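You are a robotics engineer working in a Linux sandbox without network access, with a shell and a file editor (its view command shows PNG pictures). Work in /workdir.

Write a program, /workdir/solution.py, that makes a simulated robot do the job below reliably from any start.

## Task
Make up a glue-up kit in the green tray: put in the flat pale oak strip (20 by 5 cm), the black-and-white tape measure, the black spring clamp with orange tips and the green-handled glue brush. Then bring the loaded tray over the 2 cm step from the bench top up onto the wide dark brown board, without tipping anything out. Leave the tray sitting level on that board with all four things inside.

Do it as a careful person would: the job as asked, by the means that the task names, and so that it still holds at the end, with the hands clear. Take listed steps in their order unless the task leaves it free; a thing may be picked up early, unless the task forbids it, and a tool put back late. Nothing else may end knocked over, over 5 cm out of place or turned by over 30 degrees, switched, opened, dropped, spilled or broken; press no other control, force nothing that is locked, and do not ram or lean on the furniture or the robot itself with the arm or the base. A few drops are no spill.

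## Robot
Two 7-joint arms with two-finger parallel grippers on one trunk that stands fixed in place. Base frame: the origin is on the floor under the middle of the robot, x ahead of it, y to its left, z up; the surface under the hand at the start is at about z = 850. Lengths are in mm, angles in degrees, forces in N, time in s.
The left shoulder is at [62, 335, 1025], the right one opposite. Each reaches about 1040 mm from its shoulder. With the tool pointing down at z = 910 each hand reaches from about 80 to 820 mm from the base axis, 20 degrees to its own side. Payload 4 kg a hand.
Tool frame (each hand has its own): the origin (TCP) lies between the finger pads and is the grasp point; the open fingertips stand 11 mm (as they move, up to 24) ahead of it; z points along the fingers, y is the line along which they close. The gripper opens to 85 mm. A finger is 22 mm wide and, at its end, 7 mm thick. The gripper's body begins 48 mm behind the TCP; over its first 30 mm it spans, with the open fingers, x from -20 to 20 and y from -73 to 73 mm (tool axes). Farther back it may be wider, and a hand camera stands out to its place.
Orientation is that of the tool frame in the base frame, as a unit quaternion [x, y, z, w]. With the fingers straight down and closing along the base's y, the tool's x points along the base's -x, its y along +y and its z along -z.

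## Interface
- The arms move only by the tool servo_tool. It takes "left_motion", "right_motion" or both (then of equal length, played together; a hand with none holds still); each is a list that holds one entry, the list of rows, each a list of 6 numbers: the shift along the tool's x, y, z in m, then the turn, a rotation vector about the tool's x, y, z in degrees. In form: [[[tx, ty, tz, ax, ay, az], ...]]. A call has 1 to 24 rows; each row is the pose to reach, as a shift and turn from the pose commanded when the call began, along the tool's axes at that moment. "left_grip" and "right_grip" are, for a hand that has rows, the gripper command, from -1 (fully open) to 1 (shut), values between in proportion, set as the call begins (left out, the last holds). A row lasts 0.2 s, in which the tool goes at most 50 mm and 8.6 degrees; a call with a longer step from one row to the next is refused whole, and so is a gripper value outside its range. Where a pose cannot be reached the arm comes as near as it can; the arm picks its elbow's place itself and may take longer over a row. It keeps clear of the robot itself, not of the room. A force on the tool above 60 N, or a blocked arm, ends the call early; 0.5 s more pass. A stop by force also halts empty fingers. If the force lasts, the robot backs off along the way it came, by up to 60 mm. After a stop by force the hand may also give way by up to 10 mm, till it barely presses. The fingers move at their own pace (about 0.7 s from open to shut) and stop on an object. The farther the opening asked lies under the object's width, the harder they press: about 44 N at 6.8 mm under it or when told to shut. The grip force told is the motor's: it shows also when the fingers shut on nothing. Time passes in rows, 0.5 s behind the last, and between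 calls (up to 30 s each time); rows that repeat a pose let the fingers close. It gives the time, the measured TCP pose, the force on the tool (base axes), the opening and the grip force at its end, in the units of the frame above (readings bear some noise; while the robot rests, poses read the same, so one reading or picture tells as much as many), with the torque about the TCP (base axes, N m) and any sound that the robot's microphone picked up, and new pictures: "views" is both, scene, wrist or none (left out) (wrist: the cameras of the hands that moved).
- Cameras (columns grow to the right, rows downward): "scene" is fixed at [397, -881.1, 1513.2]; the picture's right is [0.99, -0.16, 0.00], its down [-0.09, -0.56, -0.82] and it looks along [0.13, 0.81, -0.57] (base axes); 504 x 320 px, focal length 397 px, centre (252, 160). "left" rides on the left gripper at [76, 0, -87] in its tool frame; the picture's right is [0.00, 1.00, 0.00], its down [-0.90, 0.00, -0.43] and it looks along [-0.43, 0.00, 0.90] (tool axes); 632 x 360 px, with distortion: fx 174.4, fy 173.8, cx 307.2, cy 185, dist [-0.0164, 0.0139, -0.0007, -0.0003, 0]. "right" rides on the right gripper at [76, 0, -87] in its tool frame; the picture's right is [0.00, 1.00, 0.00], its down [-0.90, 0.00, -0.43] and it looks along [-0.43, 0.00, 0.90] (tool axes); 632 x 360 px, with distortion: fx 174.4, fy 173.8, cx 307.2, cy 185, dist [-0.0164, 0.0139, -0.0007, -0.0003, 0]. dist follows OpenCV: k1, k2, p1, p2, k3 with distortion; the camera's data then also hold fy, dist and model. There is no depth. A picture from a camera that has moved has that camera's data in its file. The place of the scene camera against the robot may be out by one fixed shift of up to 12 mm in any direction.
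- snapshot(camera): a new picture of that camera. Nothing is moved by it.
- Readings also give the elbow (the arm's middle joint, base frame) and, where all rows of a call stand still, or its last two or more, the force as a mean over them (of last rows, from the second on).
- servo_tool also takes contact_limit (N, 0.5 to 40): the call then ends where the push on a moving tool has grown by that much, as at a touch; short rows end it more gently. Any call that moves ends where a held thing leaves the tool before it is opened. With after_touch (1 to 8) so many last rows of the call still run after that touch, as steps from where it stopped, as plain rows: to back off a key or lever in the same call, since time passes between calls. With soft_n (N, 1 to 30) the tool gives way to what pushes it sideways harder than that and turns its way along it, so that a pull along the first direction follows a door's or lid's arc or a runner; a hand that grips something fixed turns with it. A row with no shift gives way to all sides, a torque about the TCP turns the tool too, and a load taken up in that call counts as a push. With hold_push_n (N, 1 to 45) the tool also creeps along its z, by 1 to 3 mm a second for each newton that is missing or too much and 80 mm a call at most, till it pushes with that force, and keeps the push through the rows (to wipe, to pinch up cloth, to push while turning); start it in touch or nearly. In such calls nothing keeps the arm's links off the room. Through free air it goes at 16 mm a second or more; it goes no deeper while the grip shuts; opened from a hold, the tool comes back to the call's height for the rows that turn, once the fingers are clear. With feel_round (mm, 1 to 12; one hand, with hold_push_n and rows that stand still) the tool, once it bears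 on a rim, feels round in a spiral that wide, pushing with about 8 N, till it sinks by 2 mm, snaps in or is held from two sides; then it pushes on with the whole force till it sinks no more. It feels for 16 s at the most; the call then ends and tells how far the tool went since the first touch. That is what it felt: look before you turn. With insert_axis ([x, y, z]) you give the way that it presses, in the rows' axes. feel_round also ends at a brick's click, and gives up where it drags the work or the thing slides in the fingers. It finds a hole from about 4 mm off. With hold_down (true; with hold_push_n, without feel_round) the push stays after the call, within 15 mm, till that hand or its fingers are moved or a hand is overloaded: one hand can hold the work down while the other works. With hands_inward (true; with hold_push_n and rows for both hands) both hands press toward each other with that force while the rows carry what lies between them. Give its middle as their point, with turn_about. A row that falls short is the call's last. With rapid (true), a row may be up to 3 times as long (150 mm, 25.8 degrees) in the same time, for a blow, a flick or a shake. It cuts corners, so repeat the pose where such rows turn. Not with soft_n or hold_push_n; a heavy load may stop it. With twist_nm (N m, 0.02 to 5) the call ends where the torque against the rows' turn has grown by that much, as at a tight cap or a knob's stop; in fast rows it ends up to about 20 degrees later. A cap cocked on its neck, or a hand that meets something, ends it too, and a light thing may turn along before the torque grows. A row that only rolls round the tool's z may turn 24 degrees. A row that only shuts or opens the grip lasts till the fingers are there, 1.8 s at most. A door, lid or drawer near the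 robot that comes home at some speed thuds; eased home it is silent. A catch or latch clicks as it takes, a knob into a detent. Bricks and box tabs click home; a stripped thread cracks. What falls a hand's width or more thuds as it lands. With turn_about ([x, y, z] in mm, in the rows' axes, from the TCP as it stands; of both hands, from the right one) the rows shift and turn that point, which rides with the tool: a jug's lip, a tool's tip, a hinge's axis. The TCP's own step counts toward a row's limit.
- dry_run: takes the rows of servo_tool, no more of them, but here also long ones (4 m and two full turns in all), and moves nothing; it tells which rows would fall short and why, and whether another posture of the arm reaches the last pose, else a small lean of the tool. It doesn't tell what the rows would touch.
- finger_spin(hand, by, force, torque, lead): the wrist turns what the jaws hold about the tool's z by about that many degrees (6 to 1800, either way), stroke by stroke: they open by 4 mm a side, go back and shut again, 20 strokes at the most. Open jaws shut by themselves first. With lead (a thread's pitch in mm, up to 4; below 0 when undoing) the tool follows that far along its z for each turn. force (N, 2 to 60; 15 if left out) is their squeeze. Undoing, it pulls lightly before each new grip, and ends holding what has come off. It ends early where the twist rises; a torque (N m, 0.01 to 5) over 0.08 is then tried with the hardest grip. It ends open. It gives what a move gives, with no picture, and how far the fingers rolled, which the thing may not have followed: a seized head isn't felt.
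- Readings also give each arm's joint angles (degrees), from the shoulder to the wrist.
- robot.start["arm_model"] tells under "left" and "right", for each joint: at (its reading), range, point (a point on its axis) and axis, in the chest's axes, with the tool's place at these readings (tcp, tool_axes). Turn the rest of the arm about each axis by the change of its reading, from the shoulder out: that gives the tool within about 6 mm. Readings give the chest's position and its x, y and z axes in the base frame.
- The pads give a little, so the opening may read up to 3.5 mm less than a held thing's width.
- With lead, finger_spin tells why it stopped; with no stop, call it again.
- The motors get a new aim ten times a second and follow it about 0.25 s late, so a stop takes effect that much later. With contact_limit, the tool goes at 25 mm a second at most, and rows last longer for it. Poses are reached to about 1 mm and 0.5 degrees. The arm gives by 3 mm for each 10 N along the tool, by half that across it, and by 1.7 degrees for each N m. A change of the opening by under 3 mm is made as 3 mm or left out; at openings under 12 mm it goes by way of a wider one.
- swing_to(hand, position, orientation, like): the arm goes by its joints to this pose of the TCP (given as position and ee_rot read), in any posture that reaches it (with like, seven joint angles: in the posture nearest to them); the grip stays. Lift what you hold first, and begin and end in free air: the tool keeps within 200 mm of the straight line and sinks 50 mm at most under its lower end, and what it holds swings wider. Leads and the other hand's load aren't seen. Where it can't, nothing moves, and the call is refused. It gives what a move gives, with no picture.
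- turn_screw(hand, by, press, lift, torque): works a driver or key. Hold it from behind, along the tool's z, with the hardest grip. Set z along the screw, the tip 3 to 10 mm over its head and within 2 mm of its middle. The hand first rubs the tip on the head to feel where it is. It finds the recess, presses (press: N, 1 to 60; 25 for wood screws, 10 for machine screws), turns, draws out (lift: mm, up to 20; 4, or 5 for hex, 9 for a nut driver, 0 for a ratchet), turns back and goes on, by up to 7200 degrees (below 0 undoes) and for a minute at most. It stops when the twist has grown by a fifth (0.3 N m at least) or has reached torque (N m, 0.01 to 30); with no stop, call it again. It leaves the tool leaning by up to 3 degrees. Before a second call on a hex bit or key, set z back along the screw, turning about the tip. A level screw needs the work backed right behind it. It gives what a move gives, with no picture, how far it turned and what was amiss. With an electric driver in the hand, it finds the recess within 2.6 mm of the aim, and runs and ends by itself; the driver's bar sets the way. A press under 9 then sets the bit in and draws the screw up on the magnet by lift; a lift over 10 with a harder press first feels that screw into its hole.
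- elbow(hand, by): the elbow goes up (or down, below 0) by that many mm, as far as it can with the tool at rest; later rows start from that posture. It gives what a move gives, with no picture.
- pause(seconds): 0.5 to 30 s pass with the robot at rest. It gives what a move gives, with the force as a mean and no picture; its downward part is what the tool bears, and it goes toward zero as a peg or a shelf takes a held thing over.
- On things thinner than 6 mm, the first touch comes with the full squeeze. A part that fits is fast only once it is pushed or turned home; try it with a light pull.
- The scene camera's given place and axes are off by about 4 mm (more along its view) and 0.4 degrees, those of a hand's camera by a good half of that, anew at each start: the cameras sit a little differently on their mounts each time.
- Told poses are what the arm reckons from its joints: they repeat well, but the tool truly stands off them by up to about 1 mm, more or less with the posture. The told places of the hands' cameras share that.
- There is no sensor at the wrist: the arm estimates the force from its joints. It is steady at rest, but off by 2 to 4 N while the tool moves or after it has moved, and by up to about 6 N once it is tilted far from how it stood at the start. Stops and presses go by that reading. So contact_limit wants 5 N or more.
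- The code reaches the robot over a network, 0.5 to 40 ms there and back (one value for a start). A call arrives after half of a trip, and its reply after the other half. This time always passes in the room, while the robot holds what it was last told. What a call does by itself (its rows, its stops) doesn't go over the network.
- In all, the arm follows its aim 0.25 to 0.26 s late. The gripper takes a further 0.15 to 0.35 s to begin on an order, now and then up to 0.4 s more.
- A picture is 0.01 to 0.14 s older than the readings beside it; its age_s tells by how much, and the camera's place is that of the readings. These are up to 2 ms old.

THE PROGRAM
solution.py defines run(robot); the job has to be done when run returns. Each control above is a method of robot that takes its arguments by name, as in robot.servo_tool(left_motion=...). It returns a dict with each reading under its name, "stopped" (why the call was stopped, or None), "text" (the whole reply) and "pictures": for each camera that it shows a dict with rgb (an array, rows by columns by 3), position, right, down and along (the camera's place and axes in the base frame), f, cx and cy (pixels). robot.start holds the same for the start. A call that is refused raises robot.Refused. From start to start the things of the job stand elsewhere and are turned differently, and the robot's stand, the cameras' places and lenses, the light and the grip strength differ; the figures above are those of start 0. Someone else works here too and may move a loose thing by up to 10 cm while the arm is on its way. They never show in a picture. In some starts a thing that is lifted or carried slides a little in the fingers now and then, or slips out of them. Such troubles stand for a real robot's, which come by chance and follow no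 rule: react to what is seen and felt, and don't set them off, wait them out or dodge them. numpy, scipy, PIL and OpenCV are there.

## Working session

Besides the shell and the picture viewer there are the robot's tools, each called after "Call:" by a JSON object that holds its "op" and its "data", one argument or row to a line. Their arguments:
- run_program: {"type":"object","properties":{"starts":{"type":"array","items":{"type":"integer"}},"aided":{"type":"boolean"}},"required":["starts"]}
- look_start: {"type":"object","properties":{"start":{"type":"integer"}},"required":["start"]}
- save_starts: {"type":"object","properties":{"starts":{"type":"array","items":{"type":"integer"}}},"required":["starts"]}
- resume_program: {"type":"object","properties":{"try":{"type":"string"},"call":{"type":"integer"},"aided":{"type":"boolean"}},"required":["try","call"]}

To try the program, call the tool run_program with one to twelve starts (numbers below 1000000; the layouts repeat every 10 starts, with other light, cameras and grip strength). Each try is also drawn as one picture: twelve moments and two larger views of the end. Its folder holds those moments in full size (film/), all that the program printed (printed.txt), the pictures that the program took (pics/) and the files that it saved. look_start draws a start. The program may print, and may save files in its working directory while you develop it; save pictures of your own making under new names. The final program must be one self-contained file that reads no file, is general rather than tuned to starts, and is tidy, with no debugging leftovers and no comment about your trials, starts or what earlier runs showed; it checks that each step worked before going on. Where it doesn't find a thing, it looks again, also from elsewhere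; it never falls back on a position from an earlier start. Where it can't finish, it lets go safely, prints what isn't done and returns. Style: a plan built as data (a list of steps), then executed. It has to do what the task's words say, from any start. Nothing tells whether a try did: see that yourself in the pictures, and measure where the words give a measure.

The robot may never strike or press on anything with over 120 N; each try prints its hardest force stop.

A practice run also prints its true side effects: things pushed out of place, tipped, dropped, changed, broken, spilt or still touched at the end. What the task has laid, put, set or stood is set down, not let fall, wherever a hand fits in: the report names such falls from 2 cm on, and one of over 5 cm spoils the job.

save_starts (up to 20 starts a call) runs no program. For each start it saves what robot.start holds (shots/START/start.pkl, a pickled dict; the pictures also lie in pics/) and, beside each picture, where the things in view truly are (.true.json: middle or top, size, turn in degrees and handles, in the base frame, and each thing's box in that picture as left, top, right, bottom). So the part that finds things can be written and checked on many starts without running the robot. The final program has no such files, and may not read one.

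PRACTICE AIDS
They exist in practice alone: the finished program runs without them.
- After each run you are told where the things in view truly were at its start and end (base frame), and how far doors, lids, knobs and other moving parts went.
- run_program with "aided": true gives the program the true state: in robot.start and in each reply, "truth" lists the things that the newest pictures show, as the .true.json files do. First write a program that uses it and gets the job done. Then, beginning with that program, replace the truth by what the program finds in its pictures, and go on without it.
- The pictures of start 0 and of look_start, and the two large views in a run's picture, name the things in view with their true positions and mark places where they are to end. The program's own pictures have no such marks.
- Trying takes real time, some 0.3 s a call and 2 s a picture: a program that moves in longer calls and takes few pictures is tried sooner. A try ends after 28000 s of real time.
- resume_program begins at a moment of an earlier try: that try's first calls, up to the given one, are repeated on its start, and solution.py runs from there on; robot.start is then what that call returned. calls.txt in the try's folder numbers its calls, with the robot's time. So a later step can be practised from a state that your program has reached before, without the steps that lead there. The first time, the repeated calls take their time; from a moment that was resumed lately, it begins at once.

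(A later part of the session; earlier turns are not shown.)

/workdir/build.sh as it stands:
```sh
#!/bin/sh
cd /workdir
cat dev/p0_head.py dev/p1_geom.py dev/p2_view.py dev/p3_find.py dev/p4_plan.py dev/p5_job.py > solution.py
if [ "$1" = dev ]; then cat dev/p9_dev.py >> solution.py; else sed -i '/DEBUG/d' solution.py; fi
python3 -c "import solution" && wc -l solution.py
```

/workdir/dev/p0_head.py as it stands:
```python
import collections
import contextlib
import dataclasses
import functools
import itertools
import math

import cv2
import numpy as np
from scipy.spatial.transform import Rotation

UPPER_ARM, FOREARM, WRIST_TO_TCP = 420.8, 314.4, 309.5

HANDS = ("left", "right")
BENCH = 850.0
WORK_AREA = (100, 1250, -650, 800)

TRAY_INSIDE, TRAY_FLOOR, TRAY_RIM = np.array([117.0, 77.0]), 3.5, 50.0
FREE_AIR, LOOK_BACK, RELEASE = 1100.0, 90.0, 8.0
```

```bash
cd /workdir; cat > lg.sh <<'EOF'
#!/bin/sh
# brief log: set-downs, setbacks, doubtful sightings
for d in "$@"; do for f in /workdir/runs/$d*/dev.txt; do echo "== $f"; grep -E "^GRASP|SETBACK|BAD|MISSED|FAR|SOUND|^real|left the tool|RELAY" $f | cut -c1-135; done; done
EOF
chmod +x lg.sh; ./lg.sh 011
```

```text
== /workdir/runs/011_start40/dev.txt
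GRASP strip left grip -3.4,0.0,26,180,-15,0.0 open 62.0 goal 383,-195,854,359 
GRASP tape right grip 4.0,0.0,50,0.0,-15,0.0 open 54.0 goal 309,-129,854,269 
GRASP clamp left grip 19,0.0,24,0.0,0.0,0.0 open 79.0 goal 424,-138,854,180 
GRASP brush left grip -5.0,0.0,27,0.0,0.0,0.0 open 38.0 goal 380,-203,872,359 
SETBACK in grasp stopped in row 5 (left hand): the held thing left the tool; the commanded pose is now the measured one
    locate cup ok 0 at 479,124,850,8.1 q0.21 s0.6 moved 93 err 35,85,0.0,8.1 BAD
GRASP brush left grip -5.0,0.0,27,0.0,0.0,0.0 open 38.0 goal 387,-203,872,359 
    locate cup ok 0 at 461,68,850,0.0 q0.27 s1.4 moved 59 err 17,28,0.0,0.0 BAD
GRASP tray right grip 6.9,-78,48,0.0,-25,0.0 open 25.0 goal 851,-275,872,200 
    locate board MISSED 0 at 851,-275,850,19 q0.63 s0.9 moved 0 err -1.3,0.3,0.0,-0.5
    locate board MISSED 0 at 851,-275,850,19 q0.63 s0.9 moved 0 err -1.3,0.3,0.0,-0.5
SETBACK in look_again the board is not to be seen
real 611 cpu 40
== /workdir/runs/011_start43/dev.txt
    locate board ok 0 at 925,-34,850,80 q0.55 s3.0 err -7.9,2.5,0.0,0.5 BAD
    locate cup MISSED 0 at 476,107,850,0.0 q0.33 s3.0 moved 0 err 1.8,0.3,0.0,0.0
GRASP strip left grip 0.0,0.0,24,0.0,0.0,0.0 open 72.0 goal 499,-176,854,107 
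SETBACK in approach neither hand can bring the tape to its place
    locate board ok 0 at 925,-34,850,79 q0.59 s3.0 moved 0 err -7.9,2.5,0.0,0.4 BAD
SETBACK in approach neither hand can bring the tape to its place
    locate board ok 0 at 925,-34,850,80 q0.57 s3.0 moved 0 err -7.9,2.5,0.0,0.7 BAD
SETBACK in approach neither hand can bring the tape to its place
    locate board ok 0 at 924,-34,850,79 q0.60 s3.0 moved 1 err -7.3,2.1,0.0,0.3 BAD
    locate cup MISSED 0 at 476,108,850,0.0 q0.36 s3.0 moved 0 err 1.8,1.1,0.0,0.0
GRASP tape right grip -11,0.0,48,180,-45,0.0 open 54.0 goal 561,-244,854,288 
    locate tape ok 1 at 571,-248,854,336 q0.46 s1.8 moved 6 err 4.1,5.7,-0.5,48 BAD
    locate strip ok 0 at 480,-193,854,105 q0.64 s1.3 moved 7 err -3.8,-8.3,-0.5,-2.9 BAD
    locate tray ok 0 at 528,-182,850,108 q0.66 s1.8 moved 2 err 4.6,5.3,0.0,-0.2 BAD
    locate cup ok 0 at 483,118,850,4.5 q0.34 s1.0 moved 16 err 8.8,11,0.0,4.5 BAD
GRASP clamp right grip 19,0.0,24,180,0.0,0.0 open 79.0 goal 543,-139,854,108 
SETBACK in grasp a finger met something on the way to the clamp
    locate board ok 0 at 924,-34,850,79 q0.62 s3.0 moved 0 err -7.8,2.0,0.0,0.3 BAD
    locate tape ok 0 at 571,-242,854,110 q0.39 s4.1 moved 2 err -1.4,7.8,-0.5,1.9 BAD
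GRASP clamp right grip 19,0.0,24,180,0.0,0.0 open 79.0 goal 541,-157,854,108 
    locate strip ok 0 at 461,-192,854,108 q0.70 s1.8 moved 1 err 3.8,7.4,-0.5,-0.4 BAD
    locate tape ok 0 at 562,-249,854,123 q0.42 s2.0 moved 5 err 2.6,-1.6,-0.5,15 BAD
    locate cup ok 0 at 479,112,850,3.5 q0.38 s1.0 moved 9 err 5.0,5.1,0.0,3.5 BAD
GRASP brush left grip -5.0,0.0,27,180,0.0,0.0 open 38.0 goal 473,-192,872,289 
    locate strip ok 0 at 461,-195,854,110 q0.59 s1.9 moved 5 err 0.6,7.8,-0.5,1.9 BAD
    locate cup ok 0 at 482,119,850,3.9 q0.37 s1.0 moved 7 err 8.0,12,0.0,3.9 BAD
SETBACK in approach neither hand can bring the strip to its place
    locate board ok 0 at 924,-34,850,80 q0.59 s3.0 moved 0 err -7.8,2.0,0.0,0.5 BAD
    locate tape ok 0 at 569,-242,854,110 q0.44 s4.2 moved 1 err -2.5,6.7,-0.5,2.1 BAD
SETBACK in approach swing_to was refused: it found no way there; nothing moved
    locate board ok 0 at 925,-34,850,79 q0.59 s3.0 moved 1 err -7.4,2.6,0.0,0.4 BAD
SETBACK in approach swing_to was refused: it found no way there; nothing moved
    locate board ok 0 at 924,-34,850,79 q0.59 s3.0 moved 0 err -7.3,2.1,0.0,0.4 BAD
SETBACK in approach swing_to was refused: it found no way there; nothing moved
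    locate board ok 0 at 924,-34,850,80 q0.58 s3.0 moved 0 err -7.8,2.0,0.0,0.5 BAD
    locate tape ok 0 at 568,-242,854,111 q0.43 s4.1 moved 0 err -2.5,6.6,-0.5,3.4 BAD
SETBACK in approach swing_to was refused: it found no way there; nothing moved
    locate board ok 0 at 924,-34,850,79 q0.59 s3.0 moved 0 err -7.8,2.0,0.0,0.3 BAD
SETBACK in approach swing_to was refused: it found no way there; nothing moved
    locate board ok 0 at 925,-34,850,79 q0.59 s3.0 moved 0 err -7.9,2.5,0.0,0.4 BAD
    locate tape ok 0 at 568,-241,854,111 q0.43 s4.1 moved 0 err -2.7,6.6,-0.5,3.4 BAD
SETBACK in approach swing_to was refused: it found no way there; nothing moved
    locate board ok 0 at 925,-34,850,79 q0.59 s3.0 moved 0 err -7.9,2.5,0.0,0.4 BAD
    locate tape ok 0 at 568,-241,854,111 q0.44 s4.1 moved 0 err -2.7,6.6,-0.5,2.6 BAD
SETBACK in approach swing_to was refused: it found no way there; nothing moved
    locate board ok 0 at 925,-34,850,79 q0.58 s3.0 moved 0 err -7.9,2.1,0.0,0.5 BAD
    locate tape ok 0 at 568,-241,854,111 q0.43 s4.0 moved 0 err -2.7,6.6,-0.5,2.6 BAD
real 1221 cpu 116
```

```bash
cd /workdir; ls; ls dev runs; cat dev/build.sh; cat lg.sh; wc -l dev/*.py
```

```text
a.txt
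b.txt
build.sh
col.py
data.py
dev
lg.sh
mont.py
pics
proj.py
runs
sh.py
shots
solution.py
start0
t1.py
t2.py
t3.py
t4.py
t5.py
tr.py
v
vdev.py
dev:
base.py
e1.py
e2.py
e3.py
e4.py
e5.py
e6.py
e7.py
p0_head.py
p1_geom.py
p2_view.py
p3_find.py
p4_plan.py
p5_job.py
p9_dev.py

runs:
002_start0
003_start0
004_start0
005_start0
006_start0
007_start20
007_start21
007_start22
007_start23
007_start24
007_start25
007_start26
007_start27
007_start28
007_start29
008_start30
008_start31
008_start32
008_start33
008_start34
008_start35
008_start36
008_start37
008_start38
008_start39
009_start40
009_start43
010_start40
011_start40
011_start43
#!/bin/sh
# brief log: set-downs, setbacks, doubtful sightings
for d in "$@"; do for f in /workdir/runs/$d*/dev.txt; do echo "== $f"; grep -E "^GRASP|SETBACK|BAD|MISSED|FAR|SOUND|^real|left the tool|RELAY" $f | cut -c1-135; done; done
   64 dev/base.py
   25 dev/e1.py
   24 dev/e2.py
   45 dev/e3.py
   44 dev/e4.py
   20 dev/e5.py
   27 dev/e6.py
   24 dev/e7.py
   19 dev/p0_head.py
  139 dev/p1_geom.py
  131 dev/p2_view.py
  285 dev/p3_find.py
  224 dev/p4_plan.py
  512 dev/p5_job.py
   69 dev/p9_dev.py
 1652 totalcat: dev/build.sh: No such file or directory
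```

```bash
cd /workdir; cat dev/p0_head.py dev/p1_geom.py dev/p2_view.py
```

```text
import collections
import contextlib
import dataclasses
import functools
import itertools
import math

import cv2
import numpy as np
from scipy.spatial.transform import Rotation

UPPER_ARM, FOREARM, WRIST_TO_TCP = 420.8, 314.4, 309.5

HANDS = ("left", "right")
BENCH = 850.0
WORK_AREA = (100, 1250, -650, 800)

TRAY_INSIDE, TRAY_FLOOR, TRAY_RIM = np.array([117.0, 77.0]), 3.5, 50.0
FREE_AIR, LOOK_BACK, RELEASE = 1100.0, 90.0, 8.0
# ---------------------------------------------------------------- geometry
# A hand pose is [x, y, z, heading, tilt, roll]: heading is the bearing of the tool's -x (away from
# its camera), tilt leans the fingers toward that bearing, roll leans them along the closing line.
# A thing's place is [x, y, z of its underside, yaw].

def spin(axis, degrees):
    """Rotation matrices about the base's x (0), y (1) or z (2)."""
    a = np.radians(degrees)
    i, j = (axis + 1) % 3, (axis + 2) % 3
    m = np.zeros(np.shape(a) + (3, 3))
    m[..., axis, axis] = 1
    m[..., i, i] = m[..., j, j] = np.cos(a)
    m[..., j, i] = np.sin(a)
    m[..., i, j] = -np.sin(a)
    return m


def tool_axes(pose):
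    pose = np.asarray(pose, float)
    return spin(2, pose[..., 3]) @ spin(1, -pose[..., 4]) @ spin(0, pose[..., 5]) * [-1, 1, -1]


def pose_of(position, quaternion):
    heading, pitch, roll = Rotation.from_matrix(
        Rotation.from_quat(quaternion).as_matrix() * [-1, 1, -1]).as_euler("ZYX", degrees=True)
    return np.array([*position, heading, -pitch, roll])


def from_tool(pose, points):
    """Tool-frame points in the base frame, for one pose or many."""
    pose = np.asarray(pose, float)
    return points @ np.swapaxes(tool_axes(pose), -1, -2) + pose[..., None, :3]


def from_thing(place, points):
    """Points in a thing's own frame in the base frame, for one place or many."""
    place = np.asarray(place, float)
    return points @ spin(2, -place[..., 3]) + place[..., None, :3]


def compose(place, local):
    """A place or hand pose that is given in a thing's frame, in the base frame."""
    place, local = np.asarray(place, float), np.asarray(local, float)
    out = local + np.zeros(place.shape[:-1] + (1,))
    out[..., :3] = place[..., :3] + (spin(2, place[..., 3]) @ local[..., :3, None])[..., 0]
    out[..., 3] += place[..., 3]
    return out


def relative(place, other):
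    """A place or hand pose that is given in the base frame, in a thing's frame."""
    out = np.array(other, float)
    out[..., :3] = (out[..., :3] - place[:3]) @ spin(2, place[3])
    out[..., 3] = wrap(out[..., 3] - place[3])
    return out


def wrap(degrees, period=360):
    return (degrees + period / 2) % period - period / 2


def raised(pose, by):
    out = np.array(pose, float)
    out[..., 2] += by
    return out


def backed(pose, by):
    """The pose drawn back along the fingers."""
    out = np.array(pose, float)
    out[..., :3] -= by * tool_axes(out)[..., 2]
    return out


def subdivide(way, step, turn):
    """The poses along a way, without its first, at most step mm and turn degrees apart."""
    out = []
    for a, b in zip(way[:-1], way[1:]):
        count = int(max(np.linalg.norm((b - a)[:3]) / step, np.abs(b - a)[3:].sum() / turn)) + 1
        out.extend(np.linspace(a, b, count + 1)[1:])
    return np.array(out)


def combinations(*axes):
    return np.array(list(itertools.product(*axes)), float)


def box(x, y, z, pitch=None):
    """The corners of a box, or with pitch a lattice of points on its faces."""
    if pitch is None:
        return combinations(x, y, z)
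    points = combinations(*(np.linspace(*r, int(abs(r[1] - r[0]) / pitch) + 2) for r in (x, y, z)))
    return points[((points == points.min(0)) | (points == points.max(0))).any(1)]


def fingertip(opening):
    """How far the fingertips stand ahead of the TCP."""
    return math.sqrt(57.15 ** 2 - (opening / 2 - 5.5) ** 2) - 32.7


def hand_boxes(opening):
    """The hand's bulk as boxes in the tool frame: first the fingers, then the body."""
    tip, half = fingertip(opening), opening / 2
    elbow = 61 + 12 * opening / 85
    finger = [((-11, 11), (half, half + 7), (tip - 7, tip)),
              ((-11, 11), (half, half + 12), (tip - 39, tip - 7)),
              ((-14, 14), (half, half + 29), (tip - 58, tip - 40)),
              ((-17, 17), (half + 10, (half + 29 + elbow) / 2), (tip - 75, tip - 56)),
              ((-20, 20), (30, elbow), (-88, tip - 70))]
    fingers = [(x, (side * y[0], side * y[1]), z) for x, y, z in finger for side in (1, -1)]
    body = [((-20, 20), (-40, 40), (-100, -48)), ((-38, 38), (-38, 38), (-310, -100)),
            ((-55, -35), (-20, 20), (-120, -83)), ((38, 100), (-24, 24), (-122, -83)),
            ((35, 80), (-47, 47), (-172, -135))]
    return fingers, body


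@functools.lru_cache(None)
def hand_points(opening, pitch):
    fingers, body = hand_boxes(opening)
    return np.vstack([box(*b, pitch) for b in fingers[:6]] + [box(*b, 30) for b in fingers[6:] + body])


def reach_margin(shoulder, pose):
    """How far (mm or degrees) the arm, elbow up, stays from its limits at these poses."""
    pose = np.asarray(pose, float)
    axes = tool_axes(pose)
    line = pose[..., :3] - WRIST_TO_TCP * axes[..., 2] - shoulder
    span = np.linalg.norm(line, axis=-1)
    ahead = line / span[..., None]
    above = [0, 0, 1] - ahead[..., 2:] * ahead
    above /= np.linalg.norm(above, axis=-1, keepdims=True) + 1e-9
    cos = np.clip((span ** 2 + FOREARM ** 2 - UPPER_ARM ** 2) / (2 * span * FOREARM), -1, 1)[..., None]
    forearm = (((cos * ahead - np.sqrt(1 - cos ** 2) * above)[..., None, :]) @ axes)[..., 0, :]
    bend = np.degrees(np.arccos(np.clip(forearm[..., 2], -1, 1)))
    twist = np.degrees(np.abs(np.arctan2(forearm[..., 1], forearm[..., 0])))
    return np.min([UPPER_ARM + FOREARM - 5 - span, span - 270, np.hypot(line[..., 0], line[..., 1]) - 120,
                   114 - bend, bend - 12, 166 - twist], axis=0)


# ---------------------------------------------------------------- pictures

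def ramp(value, none, full):
    return np.clip((value - none) / (full - none), 0, 1)


def sample(image, pixels):
    """The image's values at these pixels (any leading shape), 0 outside it."""
    flat = pixels.reshape(-1, pixels.shape[-2], 2).astype(np.float32)
    out = cv2.remap(image, flat, None, cv2.INTER_LINEAR)
    return out.reshape(pixels.shape[:-1] + image.shape[2:])


def ground(area, cell, z):
    """A lattice of points over area (x from, x to, y from, y to), rows by y and columns by x."""
    x, y = np.meshgrid(np.arange(area[0], area[1], cell), np.arange(area[2], area[3], cell))
    return np.stack([x, y, np.full(x.shape, z)], -1).astype(np.float32)


class View:
    """One picture, with the robot masked out and its colours told against the bench's own."""

    def __init__(self, picture, robot_bulk):
        self.lens = picture
        self.eye = np.asarray(picture["position"], np.float32)
        self.axes = np.array([picture["right"], picture["down"], picture["along"]], np.float32).T
        self.on_hand = "dist" in picture
        rgb = picture["rgb"].astype(np.float32)
        self.clear = self._unhidden(rgb, robot_bulk)
        self.tone = np.log((cv2.GaussianBlur(rgb, (0, 0), 0.6) + 4) / (self._bench_colour(rgb) + 4))
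        self.on_bench = self.clear
        self.maps = {}

    def confine(self, area):
        """Leaves out what lies beyond the bench, for all but the vivid colours."""
        points = ground(np.add(area, [14, -10, 14, -10]), 4, BENCH).reshape(-1, 3)
        pixels = self.pixels(points[(points - self.eye) @ self.axes[:, 2] > 15])
        inside = cv2.fillConvexPoly(np.zeros_like(self.clear), cv2.convexHull(pixels.astype(np.int32)), 1)
        self.on_bench = self.clear * inside
        return self

    def mask(self, kind):
        return self.clear if kind in ("green", "orange", "pencil") else self.on_bench

    def pixels(self, points):
        local = (np.asarray(points, np.float32) - self.eye) @ self.axes
        depth = np.maximum(local[..., 2], 1e-3)
        x, y = np.clip(local[..., 0] / depth, -3, 3), np.clip(local[..., 1] / depth, -3, 3)
        if self.on_hand:
            k1, k2, p1, p2, k3 = (float(k) for k in self.lens["dist"])
            r2 = np.minimum(x * x + y * y, 6)
            scale = 1 + r2 * (k1 + r2 * (k2 + r2 * k3))
            x, y = (x * scale + 2 * p1 * x * y + p2 * (r2 + 2 * x * x),
                    y * scale + 2 * p2 * x * y + p1 * (r2 + 2 * y * y))
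        return np.stack([self.lens["cx"] + self.lens["f"] * x,
                         self.lens["cy"] + self.lens.get("fy", self.lens["f"]) * y], -1)

    def weight(self, kind, points):
        """How much this view counts at these points: 0 where hidden, more where it sees finely."""
        ray = np.asarray(points, np.float32) - self.eye
        far = np.linalg.norm(ray, axis=-1)
        fine = self.lens["f"] / far * np.abs(ray[..., 2]) / far
        return sample(self.mask(kind), self.pixels(points)) * fine * (1 if self.on_hand else 0.7)

    def _unhidden(self, rgb, robot_bulk):
        hidden = np.zeros(rgb.shape[:2], np.uint8)
        for points in robot_bulk:
            own_housing = np.linalg.norm(points - self.eye, axis=1).min() < 20
            points = points[(points - self.eye) @ self.axes[:, 2] > 15]
            if len(points) > 2 and not own_housing:
                cv2.fillConvexPoly(hidden, cv2.convexHull(self.pixels(points).astype(np.int32)), 1)
        hidden = cv2.dilate(hidden, np.ones((9, 9), np.uint8))
        hidden[[0, 1, -2, -1]] = hidden[:, [0, 1, -2, -1]] = 1
        return (1 - hidden).astype(np.float32)

    def _bench_colour(self, rgb):
        pixels = self.pixels(ground(WORK_AREA, 8, BENCH))
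        seen = sample(rgb, pixels)[sample(self.clear, pixels) > 0.9]
        red, green, blue = seen.T
        wood = seen[(red > green) & (green > 1.12 * blue) & (green > 0.75 * red) & (red > 110)]
        return np.median(wood, axis=0) if len(wood) > 20 else np.float32([212, 186, 137])

    def colour(self, kind, blur=0):
        """How much each pixel looks like that kind of surface, from 0 to 1."""
        if (kind, blur) not in self.maps:
            if blur:
                self.maps[kind, blur] = cv2.GaussianBlur(self.colour(kind), (0, 0), blur)
            else:
                red, light, blue = np.moveaxis(self.tone, -1, 0)
                self.maps[kind, blur] = COLOURS[kind](light, red - light, blue - light)
        return self.maps[kind, blur]


# Each rule takes a pixel's lightness, redness and blueness as logarithms against the bench's colour.
COLOURS = {
    "any": lambda l, r, b: np.stack([l, r, 1.5 * b], -1),
    "green": lambda l, r, b: ramp(-r - np.maximum(b, 0), 0.12, 0.45),
    "brown": lambda l, r, b: np.min([ramp(l, -0.22, -0.4), ramp(r + b, 0.07, 0.16), ramp(b, -0.08, 0),
                                     ramp(r, -0.02, 0.05), ramp(r, 0.4, 0.3)], axis=0),
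    "orange": lambda l, r, b: ramp(r + 0.3 * np.minimum(b + 0.15, 0) + 0.25 * np.minimum(l + 0.3, 0), 0.11, 0.24),
    "grey": lambda l, r, b: np.min([np.maximum(ramp(b - r, 0.13, 0.3), ramp(l, -1.0, -1.5) * ramp(r, 0.22, 0.1)),
                                    ramp(b, 0.62, 0.48), ramp(r, -0.45, -0.3),
                                    np.maximum(ramp(l, 0.05, -0.1), ramp(b, 0.19, 0.25))], axis=0),
    "black": lambda l, r, b: ramp(l, -0.7, -1.2) * ramp(r, 0.12, 0) * ramp(r, -0.5, -0.35),
    "white": lambda l, r, b: ramp(l, -0.45, -0.2) * ramp(b, 0.13, 0.22) * ramp(r, -0.35, -0.25),
    "pencil": lambda l, r, b: np.min([ramp(r, 0.03, 0.11), ramp(b, -0.1, -0.23), ramp(l, 0.15, -0.05)], axis=0),
    "oak": lambda l, r, b: np.min([ramp(b, 0.0, -0.08), ramp(b, -0.5, -0.35), ramp(r, -0.25, -0.15),
                                   ramp(r, 0.25, 0.17)], axis=0),
    "bench": lambda l, r, b: np.min([ramp(l, -0.6, -0.4), ramp(abs(r), 0.16, 0.1), ramp(b - r, 0.22, 0.14),
                                     ramp(b, -0.3, -0.2)], axis=0),
    "wood": lambda l, r, b: np.min([ramp(b - r, 0.25, 0.15), ramp(b + 0.8 * r, -0.38, -0.25), ramp(r, -0.25, -0.15),
                                    ramp(l, -1.5, -1.1)], axis=0),
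    "clutter": lambda l, r, b: 1 - np.max([COLOURS[kind](l, r, b) for kind in ("wood", "green", "brown")]
                                          + [ramp(l, 0.04, 0.12)], axis=0),
}


def robot_bulk(readings, shoulders):
    """Both arms as a list of convex point clouds."""
    bulk = []
    for hand in HANDS:
        pose = pose_of(readings[hand + "_position"], readings[hand + "_ee_rot"])
        fingers, body = hand_boxes(min(readings[hand + "_finger_gap"], 85))
        bulk += [from_tool(pose, box(*b, 20)) for b in fingers + body]
        joints = [shoulders[hand] - [0, 0, 280], shoulders[hand], np.array(readings[hand + "_elbow"]),
                  backed(pose, WRIST_TO_TCP)[:3]]
        link = box(*[(-42, 42)] * 3)
        bulk += [np.vstack([a + link, b + link]) for a, b in zip(joints[:-1], joints[1:])]
    return bulk
```

```bash
cd /workdir; cat dev/p3_find.py
```

```text
# ---------------------------------------------------------------- the things

@dataclasses.dataclass
class Hold:
    """A way to take hold: the jaws close across a line through `middle`, the fingertips at its height."""
    middle: tuple
    width: float
    play: float = 0     # how far along the line the grip may lie
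    bearing: float = 0
    cost: float = 0


@dataclasses.dataclass(eq=False)
class Shape:
    """A thing as it lies: how it looks, the room it takes up and the ways to take hold of it."""
    parts: list             # (colour, corners of a convex part in the thing's frame)
    least: float            # the share of its outline that the pictures must bear out
    solids: list = None     # its convex pieces, where these differ from the parts
    holds: tuple = ()
    period: float = 180     # it looks the same after this turn
    marks: tuple = ()       # (colour, its usual share of the thing's area at the least)
    by_edges: bool = False  # fitted by any edges rather than by those of its colour
    cell: float = 3         # the pitch of the search for it
    turns: tuple = (0,)     # turns to try where its plan tells little

    def __post_init__(self):
        self.solids = self.solids or [corners for _, corners in self.parts]
        self.corners = np.vstack(self.solids)
        self.radius = np.hypot(*self.corners[:, :2].T).max()
        self.height = self.corners[:, 2].max()
        self.sole = np.vstack([plan_points(solid) for solid in self.solids])


def plan_points(corners):
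    """Points that cover a convex piece's plan, at z = 0."""
    ring = cv2.convexHull(np.float32(corners[:, :2]))[:, 0]
    ring = np.pad(np.vstack([ring, ring[:1]]), ((0, 0), (0, 2)))
    edge, coarse = (subdivide(ring, pitch, 1)[:, :3] for pitch in (8, 24))
    return np.vstack([edge, *(edge.mean(0) + share * (coarse - edge.mean(0)) for share in (0.25, 0.6))])


def bar(a, b, half, z):
    """A level bar from a to b."""
    a, b = np.array(a, float), np.array(b, float)
    side = half * np.array([a[1] - b[1], b[0] - a[0]]) / np.linalg.norm(b - a)
    return np.array([[*(end + s * side), h] for end in (a, b) for s in (1, -1) for h in z])


def tray_shape():
    (u, v), floor = TRAY_INSIDE + 1.5, box((-119, 119), (-79, 79), (0, TRAY_FLOOR))
    ring = [(u, v), (-u, v), (-u, -v), (u, -v)]
    walls = [bar(a, b, 1.5, (0, TRAY_RIM)) for a, b in zip(ring, ring[1:] + ring[:1])]
    holds = [Hold((side * x, side * y, z), 3, play, bearing, cost)
             for x, y, play, bearing in ((u, 0, 42, 90), (0, v, 54, 0)) for side in (1, -1)
             for z, cost in ((21, 0), (28, 6))]
    return Shape([("green", box((-119.5, 119.5), (-79.5, 79.5), (0, TRAY_RIM)))], 0.33, [floor] + walls, holds,
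                 marks=(("green", 0.55),), cell=6)


def cup_shape():
    pencils = [("pencil", np.vstack([box((r - 3, r + 3), (-3, 3), (z,)) for r, z in ends]) @ spin(2, bearing))
               for bearing in range(0, 360, 60) for ends in (((24, 60), (31, 95)), ((31, 95), (39, 130)))]
    return Shape(pencils, 0.12, [np.float32([53, 0, 158]) @ spin(2, np.arange(0, 360, 20))], period=60)


def clamp_shape():
    arm = [("orange", bar((-76, 38.5), (-32, 34.5), 5, (3, 20))),
           ("grey", bar((-34, 27), (-5, 21.5), 6, (5, 18))),
           ("grey", bar((-5, 21.5), (46, 19), 6.5, (5, 18))),
           ("grey", bar((46, 19), (62, 12), 5, (6, 17)))]
    jaws = ("orange", box((54, 75), (-7.5, 7.5), (4, 19)))
    parts = arm + [(colour, corners * [1, -1, 1]) for colour, corners in arm] + [jaws]
    return Shape(parts, 0.17, holds=[Hold((19, 0, 4), 57, 6)], period=360)


def tape_shapes():
    """The tape measure standing, and lying on its side."""
    profile = [(-33, 0), (33, 0)] + [(33.5 * math.cos(a), 33.5 + 33.5 * math.sin(a)) for a in np.linspace(0, np.pi, 9)]
    marks = (("black", 0.15), ("white", 0.05))
    return [Shape([("grey", np.array([(u, v, z) for u, z in profile for v in (-16, 16)]))], 0.26,
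                  holds=[Hold((0, 0, 24), 32)], marks=marks, turns=range(0, 180, 30)),
            Shape([("grey", np.array([(u, v - 33.5, z) for u, v in profile for z in (1, 32)]))], 0.26,
                  holds=[Hold((0, 0, 8), 67, bearing=bearing) for bearing in (0, 90)], period=360, marks=marks,
                  turns=range(0, 360, 40))]


def brush_shape():
    parts = [("green", box((-30, 97), (-7, 7), (2, 11))), ("grey", box((-60, -31), (-7, 7), (2, 11)))]
    return Shape(parts, 0.26, [box((-96, 97), (-8, 8), (0, 12))], [Hold((-5, 0, 2.5), 16, 42)], period=360)


def plank_shape(colour, size, least, **more):
    u, v, z = size[0] / 2, size[1] / 2, size[2]
    faces = [(colour, box((-u, u), (-v, v), heights)) for heights in ((0, z), (z,))]
    return Shape(faces, least, [faces[0][1]], marks=((colour, 0.35),), by_edges=True, **more)


# Each thing has one shape for each way it can lie.
SHAPES = {
    "board": [plank_shape("brown", (420, 140, 22), 0.4, cell=6)],
    "tray": [tray_shape()],
    "cup": [cup_shape()],
    "strip": [plank_shape("oak", (200, 50, 18), 0.29, holds=[Hold((0, 0, 3), 50, 30)])],
    "tape": tape_shapes(),
    "clamp": [clamp_shape()],
    "brush": [brush_shape()],
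}


# ---------------------------------------------------------------- finding things

@dataclasses.dataclass
class Sighting:
    shape: Shape
    place: np.ndarray
    quality: float = 0      # the share of its outline that the pictures bear out
    seen: float = 0         # how many whole outlines were in view


def fused(views, colour, points, process=None):
    """The views' weighted verdict on this colour at a lattice of points."""
    total = weights = 0
    for view in views:
        weight, image = view.weight(colour, points), sample(view.colour(colour), view.pixels(points))
        if process:
            weight, image = weight[..., None], process(image)
        total, weights = total + weight * image, weights + weight
    return total / (weights + 0.01)


def edges(image):
    """An image's edges as two layers, the cosine and sine of twice their bearing; faint ones count less."""
    dy, dx = np.gradient(np.atleast_3d(cv2.GaussianBlur(np.float32(image), (0, 0), 0.6)), axis=(0, 1))
    xx, yy, xy = (dx * dx).sum(-1), (dy * dy).sum(-1), (dx * dy).sum(-1)
    return np.stack([xx - yy, 2 * xy], -1) / (xx + yy + 0.04 ** 2)[..., None]


def footprint(corners, origin, cell, size):
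    mask = np.zeros(size, np.uint8)
    hull = cv2.convexHull(np.round((corners[:, :2] - origin) / cell * 16).astype(np.int32))
    return cv2.fillConvexPoly(mask, hull, 1, shift=4)


def disc(cells):
    return cv2.getStructuringElement(cv2.MORPH_ELLIPSE, (2 * cells + 1, 2 * cells + 1))


def bench_area(views):
    """The bench top's extent: x from, x to, y from, y to."""
    points = ground(WORK_AREA, 5, BENCH)
    top = cv2.morphologyEx(np.uint8(fused(views, "bench", points) > 0.5), cv2.MORPH_OPEN, disc(5))
    _, labels, stats, _ = cv2.connectedComponentsWithStats(top)
    top = labels == 1 + stats[1:, cv2.CC_STAT_AREA].argmax()
    x, y = (line[share > 0.08 * share.max()]
            for line, share in ((points[0, :, 0], top.sum(0)), (points[:, 0, 1], top.sum(1))))
    return np.array([x[0], x[-1], y[0], y[-1]], float)


def likely_places(shape, views, area, z, count):
    """Slides the shape's plan over the bench, at every turn, and gives the best matches."""
    cell, half = shape.cell, int(shape.radius / shape.cell) + 6
    wide = np.add(area, np.array([-1, 1, -1, 1]) * half * cell)
    layers = {}
    for colour, corners in shape.parts:
        layers.setdefault((colour, corners[:, 2].mean().round()), []).append(corners)
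    maps = {key: fused(views, key[0], ground(wide, cell, z + key[1])) for key in layers}
    marks = [fused(views, colour, ground(wide, cell, z + shape.height / 2)) / share for colour, share in shape.marks]
    if shape.by_edges:
        lines = fused(views, "any", ground(wide, cell, z + shape.height), edges)
    yaws = np.arange(0, shape.period, 4 if shape.by_edges else 6 if shape.radius > 60 else 15)
    scores = []
    for yaw in yaws:
        score = 0
        for key, parts in layers.items():
            inside = np.max([footprint(c @ spin(2, -yaw), -half * cell, cell, (2 * half + 1,) * 2) for c in parts], 0)
            ring = cv2.dilate(inside, disc(4)) - cv2.dilate(inside, disc(1))
            kernel = np.float32(inside / inside.sum() - 0.8 * ring / ring.sum())
            score = score + cv2.matchTemplate(maps[key], kernel, cv2.TM_CCORR) / len(layers)
        if shape.by_edges:
            kernel = edges(inside / 8)
            score = score + 2 * cv2.matchTemplate(lines, kernel / np.linalg.norm(kernel, axis=-1).sum(), cv2.TM_CCORR)
        for mark in marks:
            score = score * np.minimum(cv2.matchTemplate(mark, np.float32(inside / inside.sum()), cv2.TM_CCORR), 1)
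        scores.append(score)
    best, turn = np.max(scores, 0), np.argmax(scores, 0)
    places = []
    for _ in range(count):
        row, column = np.unravel_index(best.argmax(), best.shape)
        places.append(np.array([area[0] + column * cell, area[2] + row * cell, z, yaws[turn[row, column]]], float))
        if DEBUG: print('   cand', np.round(places[-1]), round(best.max(), 2))
        cv2.circle(best, (int(column), int(row)), 8, -9, -1)
    return places


def outline(view, corners, place):
    """Points of a part's outline in this view (thing's frame), their outward normals and weights."""
    pixels = view.pixels(from_thing(place, corners))
    ring = cv2.convexHull(pixels, returnPoints=False)[:, 0]
    points, normals, lengths = [], [], []
    for a, b in zip(ring, np.roll(ring, -1)):
        edge, length = pixels[b] - pixels[a], np.linalg.norm(corners[b] - corners[a])
        count = int(min(length / 8, 14)) + 1
        normal = np.array([edge[1], -edge[0]]) / (np.linalg.norm(edge) + 1e-6)
        points.extend(np.linspace(corners[a], corners[b], 2 * count + 1)[1::2])
        normals.extend([normal * np.sign(normal @ (pixels[a] - pixels.mean(0)))] * count)
        lengths.extend([min(length / count, 8)] * count)
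    return np.array(points), np.array(normals), np.array(lengths)


def agreement(shape, views, place, trials, blur):
    """For each trial place, the share of the outline that the views bear out; and how much is in view."""
    total, weights, seen = collections.Counter(), collections.Counter(), 0
    for view in views:
        shown = whole = 0
        for colour, corners in shape.parts:
            points, normals, lengths = outline(view, corners, place)
            weight = lengths * view.weight(colour, from_thing(place, points))
            whole, shown = whole + lengths.sum(), shown + lengths[weight > 0].sum()
            if not weight.any():
                continue
            pixels, across = view.pixels(from_thing(trials, points)), 1.5 * blur * normals
            image = view.colour("any" if shape.by_edges else colour, blur)
            step = sample(image, pixels - across) - sample(image, pixels + across)
            if shape.by_edges:
                along = across[:, ::-1] * [1, -1]
                drift = np.linalg.norm(sample(image, pixels - along) - sample(image, pixels + along), axis=-1)
                step = np.linalg.norm(step, axis=-1)
                step = (step - drift) / (step + drift + 0.08)
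            total[colour] = total[colour] + step @ weight
            weights[colour] += weight.sum()
        seen += shown / whole
    shares = sum((total[colour] / math.sqrt(weights[colour]) for colour in total), np.zeros(len(trials)))
    return shares / (sum(map(math.sqrt, weights.values())) + 1e-6), seen


def fit(shape, views, place, stages=(4, 4, 1.3, 0.5)):
    """Moves the shape from a rough place, in ever finer steps, till its outline suits the views."""
    steps = combinations(*[range(-2, 3)] * 2, [0], range(-2, 3)) * [1, 1, 0, 57 / shape.radius]
    for step in stages:
        trials = place + steps * step
        share, seen = agreement(shape, views, place, trials, 1.6 if step > 2 else 1.0)
        best = np.argmax(share - 1e-3 * step * np.abs(steps).sum(1))
        place = trials[best]
    return Sighting(shape, place, share[best], seen)


def colour_share(sighting, views, colour):
    """The share of the thing's area in the pictures that has this colour."""
    total, weights = 0, 1e-6
    corners = from_thing(sighting.place, sighting.shape.corners)
    for view in views:
        inside = footprint(view.pixels(corners), 0, 1, view.clear.shape) * view.mask(colour)
        total, weights = total + (inside * view.colour(colour)).sum(), weights + inside.sum()
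    return total / weights


def candidates(name, views, area, z=BENCH, last=None):
    """Sightings of the thing with its middle in this area and its underside at z; its last place is tried too."""
    found = []
    for shape in SHAPES[name]:
        for place in likely_places(shape, views, area, z, 3):
            turns = [fit(shape, views, place + [0, 0, 0, turn], (4,)) for turn in shape.turns]
            found.append(fit(shape, views, max(turns, key=lambda sighting: sighting.quality).place))
    if last and abs(last.place[2] - z) < 3:
        found.append(fit(last.shape, views, np.array([*last.place[:2], z, last.place[3]]), (3, 1.3, 0.5)))
        found[-1].quality += 0.02
    for sighting in found:
        for colour, share in sighting.shape.marks:
            sighting.quality *= min(colour_share(sighting, views, colour) / share, 1)
    return sorted(found, key=lambda sighting: -sighting.quality)


def around(place, radius):
    return np.repeat(place[:2], 2) + np.array([-1, 1, -1, 1]) * radius


def overlap(a, b):
    return np.where([True, False, True, False], np.maximum(a, b), np.minimum(a, b))


def over(thing, support):
    """Whether a thing's middle lies within the other's plan."""
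    return bool((np.abs(relative(support.place, thing.place)[:2]) < support.shape.corners.max(0)[:2]).all())
DEBUG = False
```

```bash
cd /workdir; cat dev/p4_plan.py
```

```text
# ---------------------------------------------------------------- free space, grips and routes

MAP_CELL = 2.0
MAP_ORIGIN = np.array(WORK_AREA[::2], float)
MAP_SIZE = ground(WORK_AREA, MAP_CELL, BENCH).shape[:2]


def on_map(corners):
    return footprint(corners, MAP_ORIGIN, MAP_CELL, MAP_SIZE)


def clutter_heights(views, things, bench):
    """A height map of the wall and of whatever lies on the bench besides the known things."""
    heights = np.full(MAP_SIZE, BENCH, np.float32)
    known = [on_map(from_thing(thing.place, thing.shape.corners)) for name, thing in things.items() if name != "strip"]
    solid = on_map(box(bench[:2] + [45, 0], bench[2:] + [45, -45], [0])) & ~cv2.dilate(np.max(known, 0), disc(8))
    solid &= fused([view for view in views if view.on_hand], "clutter", ground(WORK_AREA, MAP_CELL, BENCH + 14)) > 0.62
    for top in range(30, 160, 20):
        solid = cv2.morphologyEx(solid, cv2.MORPH_OPEN, disc(1))
        heights[solid > 0] = BENCH + top
        solid = cv2.dilate(solid, disc(2))
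        for view in views:
            pixels = view.pixels(ground(WORK_AREA, MAP_CELL, BENCH + top + 8))
            solid &= (sample(view.colour("clutter", 1.0), pixels) > 0.25) | (sample(view.on_bench, pixels) < 1)
    heights[:, int((bench[1] - MAP_ORIGIN[0]) / MAP_CELL):] = BENCH + 900
    return heights


class Obstacles:
    """Everything on the bench as a height map, with the free room round it at each height."""

    def __init__(self, clutter, things):
        self.heights = clutter.copy()
        for thing in things:
            for solid in thing.shape.solids:
                corners = from_thing(thing.place, solid)
                self.heights = np.maximum(self.heights, on_map(corners) * np.float32(corners[:, 2].max()))
        self.tops = np.unique(self.heights)
        layers = [np.uint8(self.heights >= top) for top in (*self.tops, np.inf)]
        self.room = MAP_CELL * np.array([
            np.minimum(cv2.distanceTransform(1 - solid, cv2.DIST_L2, 5), 99)
            - np.minimum(cv2.distanceTransform(solid, cv2.DIST_L2, 5), 99) for solid in layers], np.float32)

    @staticmethod
    def _cells(points):
        cells = np.rint((points[..., :2] - MAP_ORIGIN) / MAP_CELL).astype(int)
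        return np.clip(cells[..., 1], 0, MAP_SIZE[0] - 1), np.clip(cells[..., 0], 0, MAP_SIZE[1] - 1)

    def height(self, points):
        return self.heights[self._cells(points)]

    def clearance(self, points):
        """The least sideways room of each cloud of points; below 0 where it is inside something."""
        return self.room[(np.searchsorted(self.tops, points[..., 2]), *self._cells(points))].min(-1)


def cramped(room, wanted, least):
    """The cost of having less room than wanted; endless under the least."""
    return np.where(room < least, np.inf, 20 * (np.maximum(wanted - room, 0) / wanted) ** 2)


def hand_room(obstacles, poses, openings):
    room = np.zeros(len(poses))
    for opening in np.unique(openings):
        these = openings == opening
        room[these] = obstacles.clearance(from_tool(poses[these], hand_points(opening, 8)))
    return room


def reach_cost(shoulder, *poses):
    return 0.6 * cramped(np.min([reach_margin(shoulder, pose) for pose in poses], 0), 16, 0)


def grip_pose(spot, heading, tilt, width):
    """The hand pose that has the pads' ends over spot, their lowest corner at its height."""
    tip, lean = fingertip(width), math.radians(tilt)
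    back = (tip - 8) * math.sin(lean)
    rise = tip * math.cos(lean) + 11 * abs(math.sin(lean))
    return compose([*spot, heading], [-back, 0, rise, 0, tilt, 0])


GRIP = np.dtype([("pose", float, 6), ("width", float), ("opening", float), ("cost", float)])
TILTS = {0: 0, -15: 3, -25: 6, -35: 10, -45: 16, 15: 4, 25: 9, 35: 16}      # tilt: its cost


@functools.lru_cache(None)
def grips_of(shape):
    """All grips of a shape, with the hand's pose in its frame."""
    grips = []
    for hold in shape.holds:
        for offset in np.linspace(-hold.play, hold.play, 1 + 2 * min(int(hold.play / 6), 4)):
            spot = compose([*hold.middle, hold.bearing], [offset, 0, 0, 0])[:3]
            for flip, tilt, spare in itertools.product((0, 180), TILTS, (12, 22)):
                grips.append((grip_pose(spot, hold.bearing + flip, tilt, hold.width), hold.width,
                              min(hold.width + spare, 85), hold.cost + TILTS[tilt] + 0.6 * abs(offset)))
    return np.array(grips, GRIP)


def hover(place, level):
    """The place lifted to the carrying level."""
    return raised(place, np.maximum(level - place[..., 2], 20))


def pick_costs(shoulder, place, grips, level, obstacles):
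    poses = compose(place, grips["pose"])
    look = backed(poses, LOOK_BACK)
    room = np.minimum(*(hand_room(obstacles, pose, grips["opening"]) for pose in (poses, look)))
    return (grips["cost"] + 1.5 * cramped(room, 10, -3)
            + reach_cost(shoulder, poses, look, compose(hover(place, level), grips["pose"])))


def best_pair(shoulder, grips, grip_costs, goals, goal_costs, level, obstacles, bound=np.inf):
    """The cheapest way to set a thing down, as (cost, grip, goal); None where none is under the bound."""
    least = (grip_costs[:, None] + goal_costs).ravel()
    order, best = np.argsort(least), None
    for start in range(0, len(order), 1000):
        pairs = order[start:start + 1000]
        pairs = pairs[least[pairs] < bound]
        if not len(pairs):
            break
        grip, goal = grips[pairs // len(goals)], goals[pairs % len(goals)]
        poses = compose(goal, grip["pose"])
        cost = least[pairs] + reach_cost(shoulder, poses, compose(hover(goal, level), grip["pose"]))
        open_ = cost < bound
        room = hand_room(obstacles, poses[open_], np.minimum(grip["width"][open_] + RELEASE, 85))
        cost[open_] += cramped(room, 8, 0)
        if cost.min() < bound:
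            bound, best = cost.min(), (cost.min(), grip[cost.argmin()], goal[cost.argmin()])
    return best


def onward_costs(shoulder, places, grips, goals, goal_costs, level, obstacles):
    """For each place, about what the move from there to the best goal would cost this arm."""
    costs = np.full(len(places), np.inf)
    for grip in grips[(grips["opening"] == grips["opening"].min()) & (grips["cost"] <= max(TILTS.values()))]:
        best = best_pair(shoulder, np.array([grip]), np.array([grip["cost"]]), goals, goal_costs, level, obstacles)
        if best:
            poses = compose(places, grip["pose"])
            costs = np.minimum(costs, best[0] + reach_cost(shoulder, poses, backed(poses, LOOK_BACK),
                                                           compose(hover(places, level), grip["pose"])))
    return costs


def goals_in_tray(shape, tray, obstacles, aside):
    """Places for a thing in the tray and their costs; aside is the tray's axis along which it should make room."""
    local = combinations(range(-92, 93, 4), range(-56, 57, 4), [0], range(0, 360, 90))
    corners = from_thing(local, shape.corners)[..., :2]
    fits = (np.abs(corners) < TRAY_INSIDE - 2).all((1, 2))
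    places, corners = compose(tray, local[fits]), corners[fits]
    sole = from_thing(places, shape.sole)
    places[:, 2] = obstacles.height(sole).max(1)
    sole[..., 2] = places[:, 2:3] + 1
    borne = np.mean([(obstacles.height(sole + shift) > sole[..., 2] - 3).mean(1)
                     for shift in combinations((-6, 6), (-6, 6), [0])], 0)
    depth = tray[2] + TRAY_RIM - places[:, 2]
    costs = np.where(depth > 15, cramped(obstacles.clearance(sole), 10, 1) + 60 * (1 - borne) - 0.4 * depth, np.inf)
    if aside is not None:
        costs -= 0.6 * np.maximum(corners[..., aside].min(1), -corners[..., aside].max(1))
    return places, costs


def goals_on_board(shape, board, obstacles):
    """Places for the tray on the board, the middle and the board's own direction costing least."""
    local = combinations(range(-75, 76, 15), [0], [board.shape.height], np.add.outer((0, 180), range(-24, 25, 8)).flat)
    places = compose(board.place, local)
    room = obstacles.clearance(from_thing(raised(places, 1), shape.sole))
    return places, 0.6 * np.abs(local[:, 0]) + 2 * np.abs(wrap(local[:, 3], 180)) + cramped(room, 20, 2)


def goals_on_bench(shape, bench, obstacles):
    """Free places on the bench, clear of its edges, and their costs."""
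    edge = shape.radius + 15
    places = combinations(np.arange(bench[0] + edge, 760, 40), np.arange(bench[2] + edge, bench[3] - edge, 40),
                          [BENCH], range(0, 360, 30))
    room = obstacles.clearance(from_thing(raised(places, 1), shape.sole))
    return places[room > 14], 1.5 * cramped(room[room > 14], 50, 0)


def route(shoulder, start, end, bulk, obstacles, sag, bench):
    """A short, low way over the bench that keeps the bulk (tool frame) clear even if it sags; or None."""
    def room(poses):
        return obstacles.clearance(raised(from_tool(poses, bulk), -sag))

    def costs(ways):
        poses = np.linspace(ways[:, :-1], ways[:, 1:], 10, axis=2).reshape(len(ways), -1, 6)
        outside = np.maximum(bench[::2] + 90 - poses[..., :2], poses[..., :2] - bench[1::2] + 90).max(-1)
        rate = (1 + 3 * cramped(room(poses), 35, -np.inf) + cramped(reach_margin(shoulder, poses), 8, -np.inf)
                + np.maximum(poses[..., 2] - max(start[2], end[2]), 0) / 20 + np.maximum(outside, 0) / 20)
        return (np.linalg.norm(np.diff(poses, axis=1), axis=-1) * (rate[:, 1:] + rate[:, :-1])).sum(1)

    def passable(way, wanted):
        poses, ends = subdivide(way, 15, 5), way[[0, -1]]
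        return (reach_margin(shoulder, poses).min() > min(reach_margin(shoulder, ends).min(), 0) - 2
                and room(poses).min() > min(room(ends).min() - 3, wanted))

    turn = wrap(end[3] - start[3])
    straight = np.array([np.linspace(start, [*end[:3], start[3] + by, *end[4:]], 5)
                         for by in (turn, turn - math.copysign(360, turn))])
    for way in straight:
        if passable(way, 30):
            return way
    random, found = np.random.default_rng(0), []
    while len(found) < 2 or len(found) < 6 and not any(passable(way, 12) for way in found):
        ways = straight
        for spread, count in [(1, 300)] + [(0.75 ** k, 90) for k in range(1, 10)]:
            trials = ways[np.arange(count) % len(ways)]
            noise = (random.normal(size=(count, 1, 4)) + random.normal(size=(count, 3, 4))) * [90, 70, 30, 35]
            trials[:, 1:-1, :4] += spread * noise
            trials[:, 1:-1, 2] = np.maximum(trials[:, 1:-1, 2], min(start[2], end[2]))
            ways = np.vstack([ways, trials])
            ways = ways[np.argsort(costs(ways))[:10]]
        found.append(ways[0])
    return next((found[k] for k in np.argsort(costs(np.array(found))) if passable(found[k], 6)), None)


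def ready_pose(shoulder, pose):
    """A pose above this one, in free air and well within reach."""
    pulls = np.arange(-150, 400, 25.0)
    inward = (shoulder - pose[:3])[:2] / np.linalg.norm((shoulder - pose[:3])[:2])
    poses = np.tile([*pose[:2], max(pose[2], FREE_AIR), *pose[3:]], (len(pulls), 1))
    poses[:, :2] += pulls[:, None] * inward
    return poses[np.argmax(np.minimum(reach_margin(shoulder, poses), 12) - 0.01 * np.abs(pulls)
                           - 0.1 * np.maximum(poses[:, 0] - 750, 0))]
```

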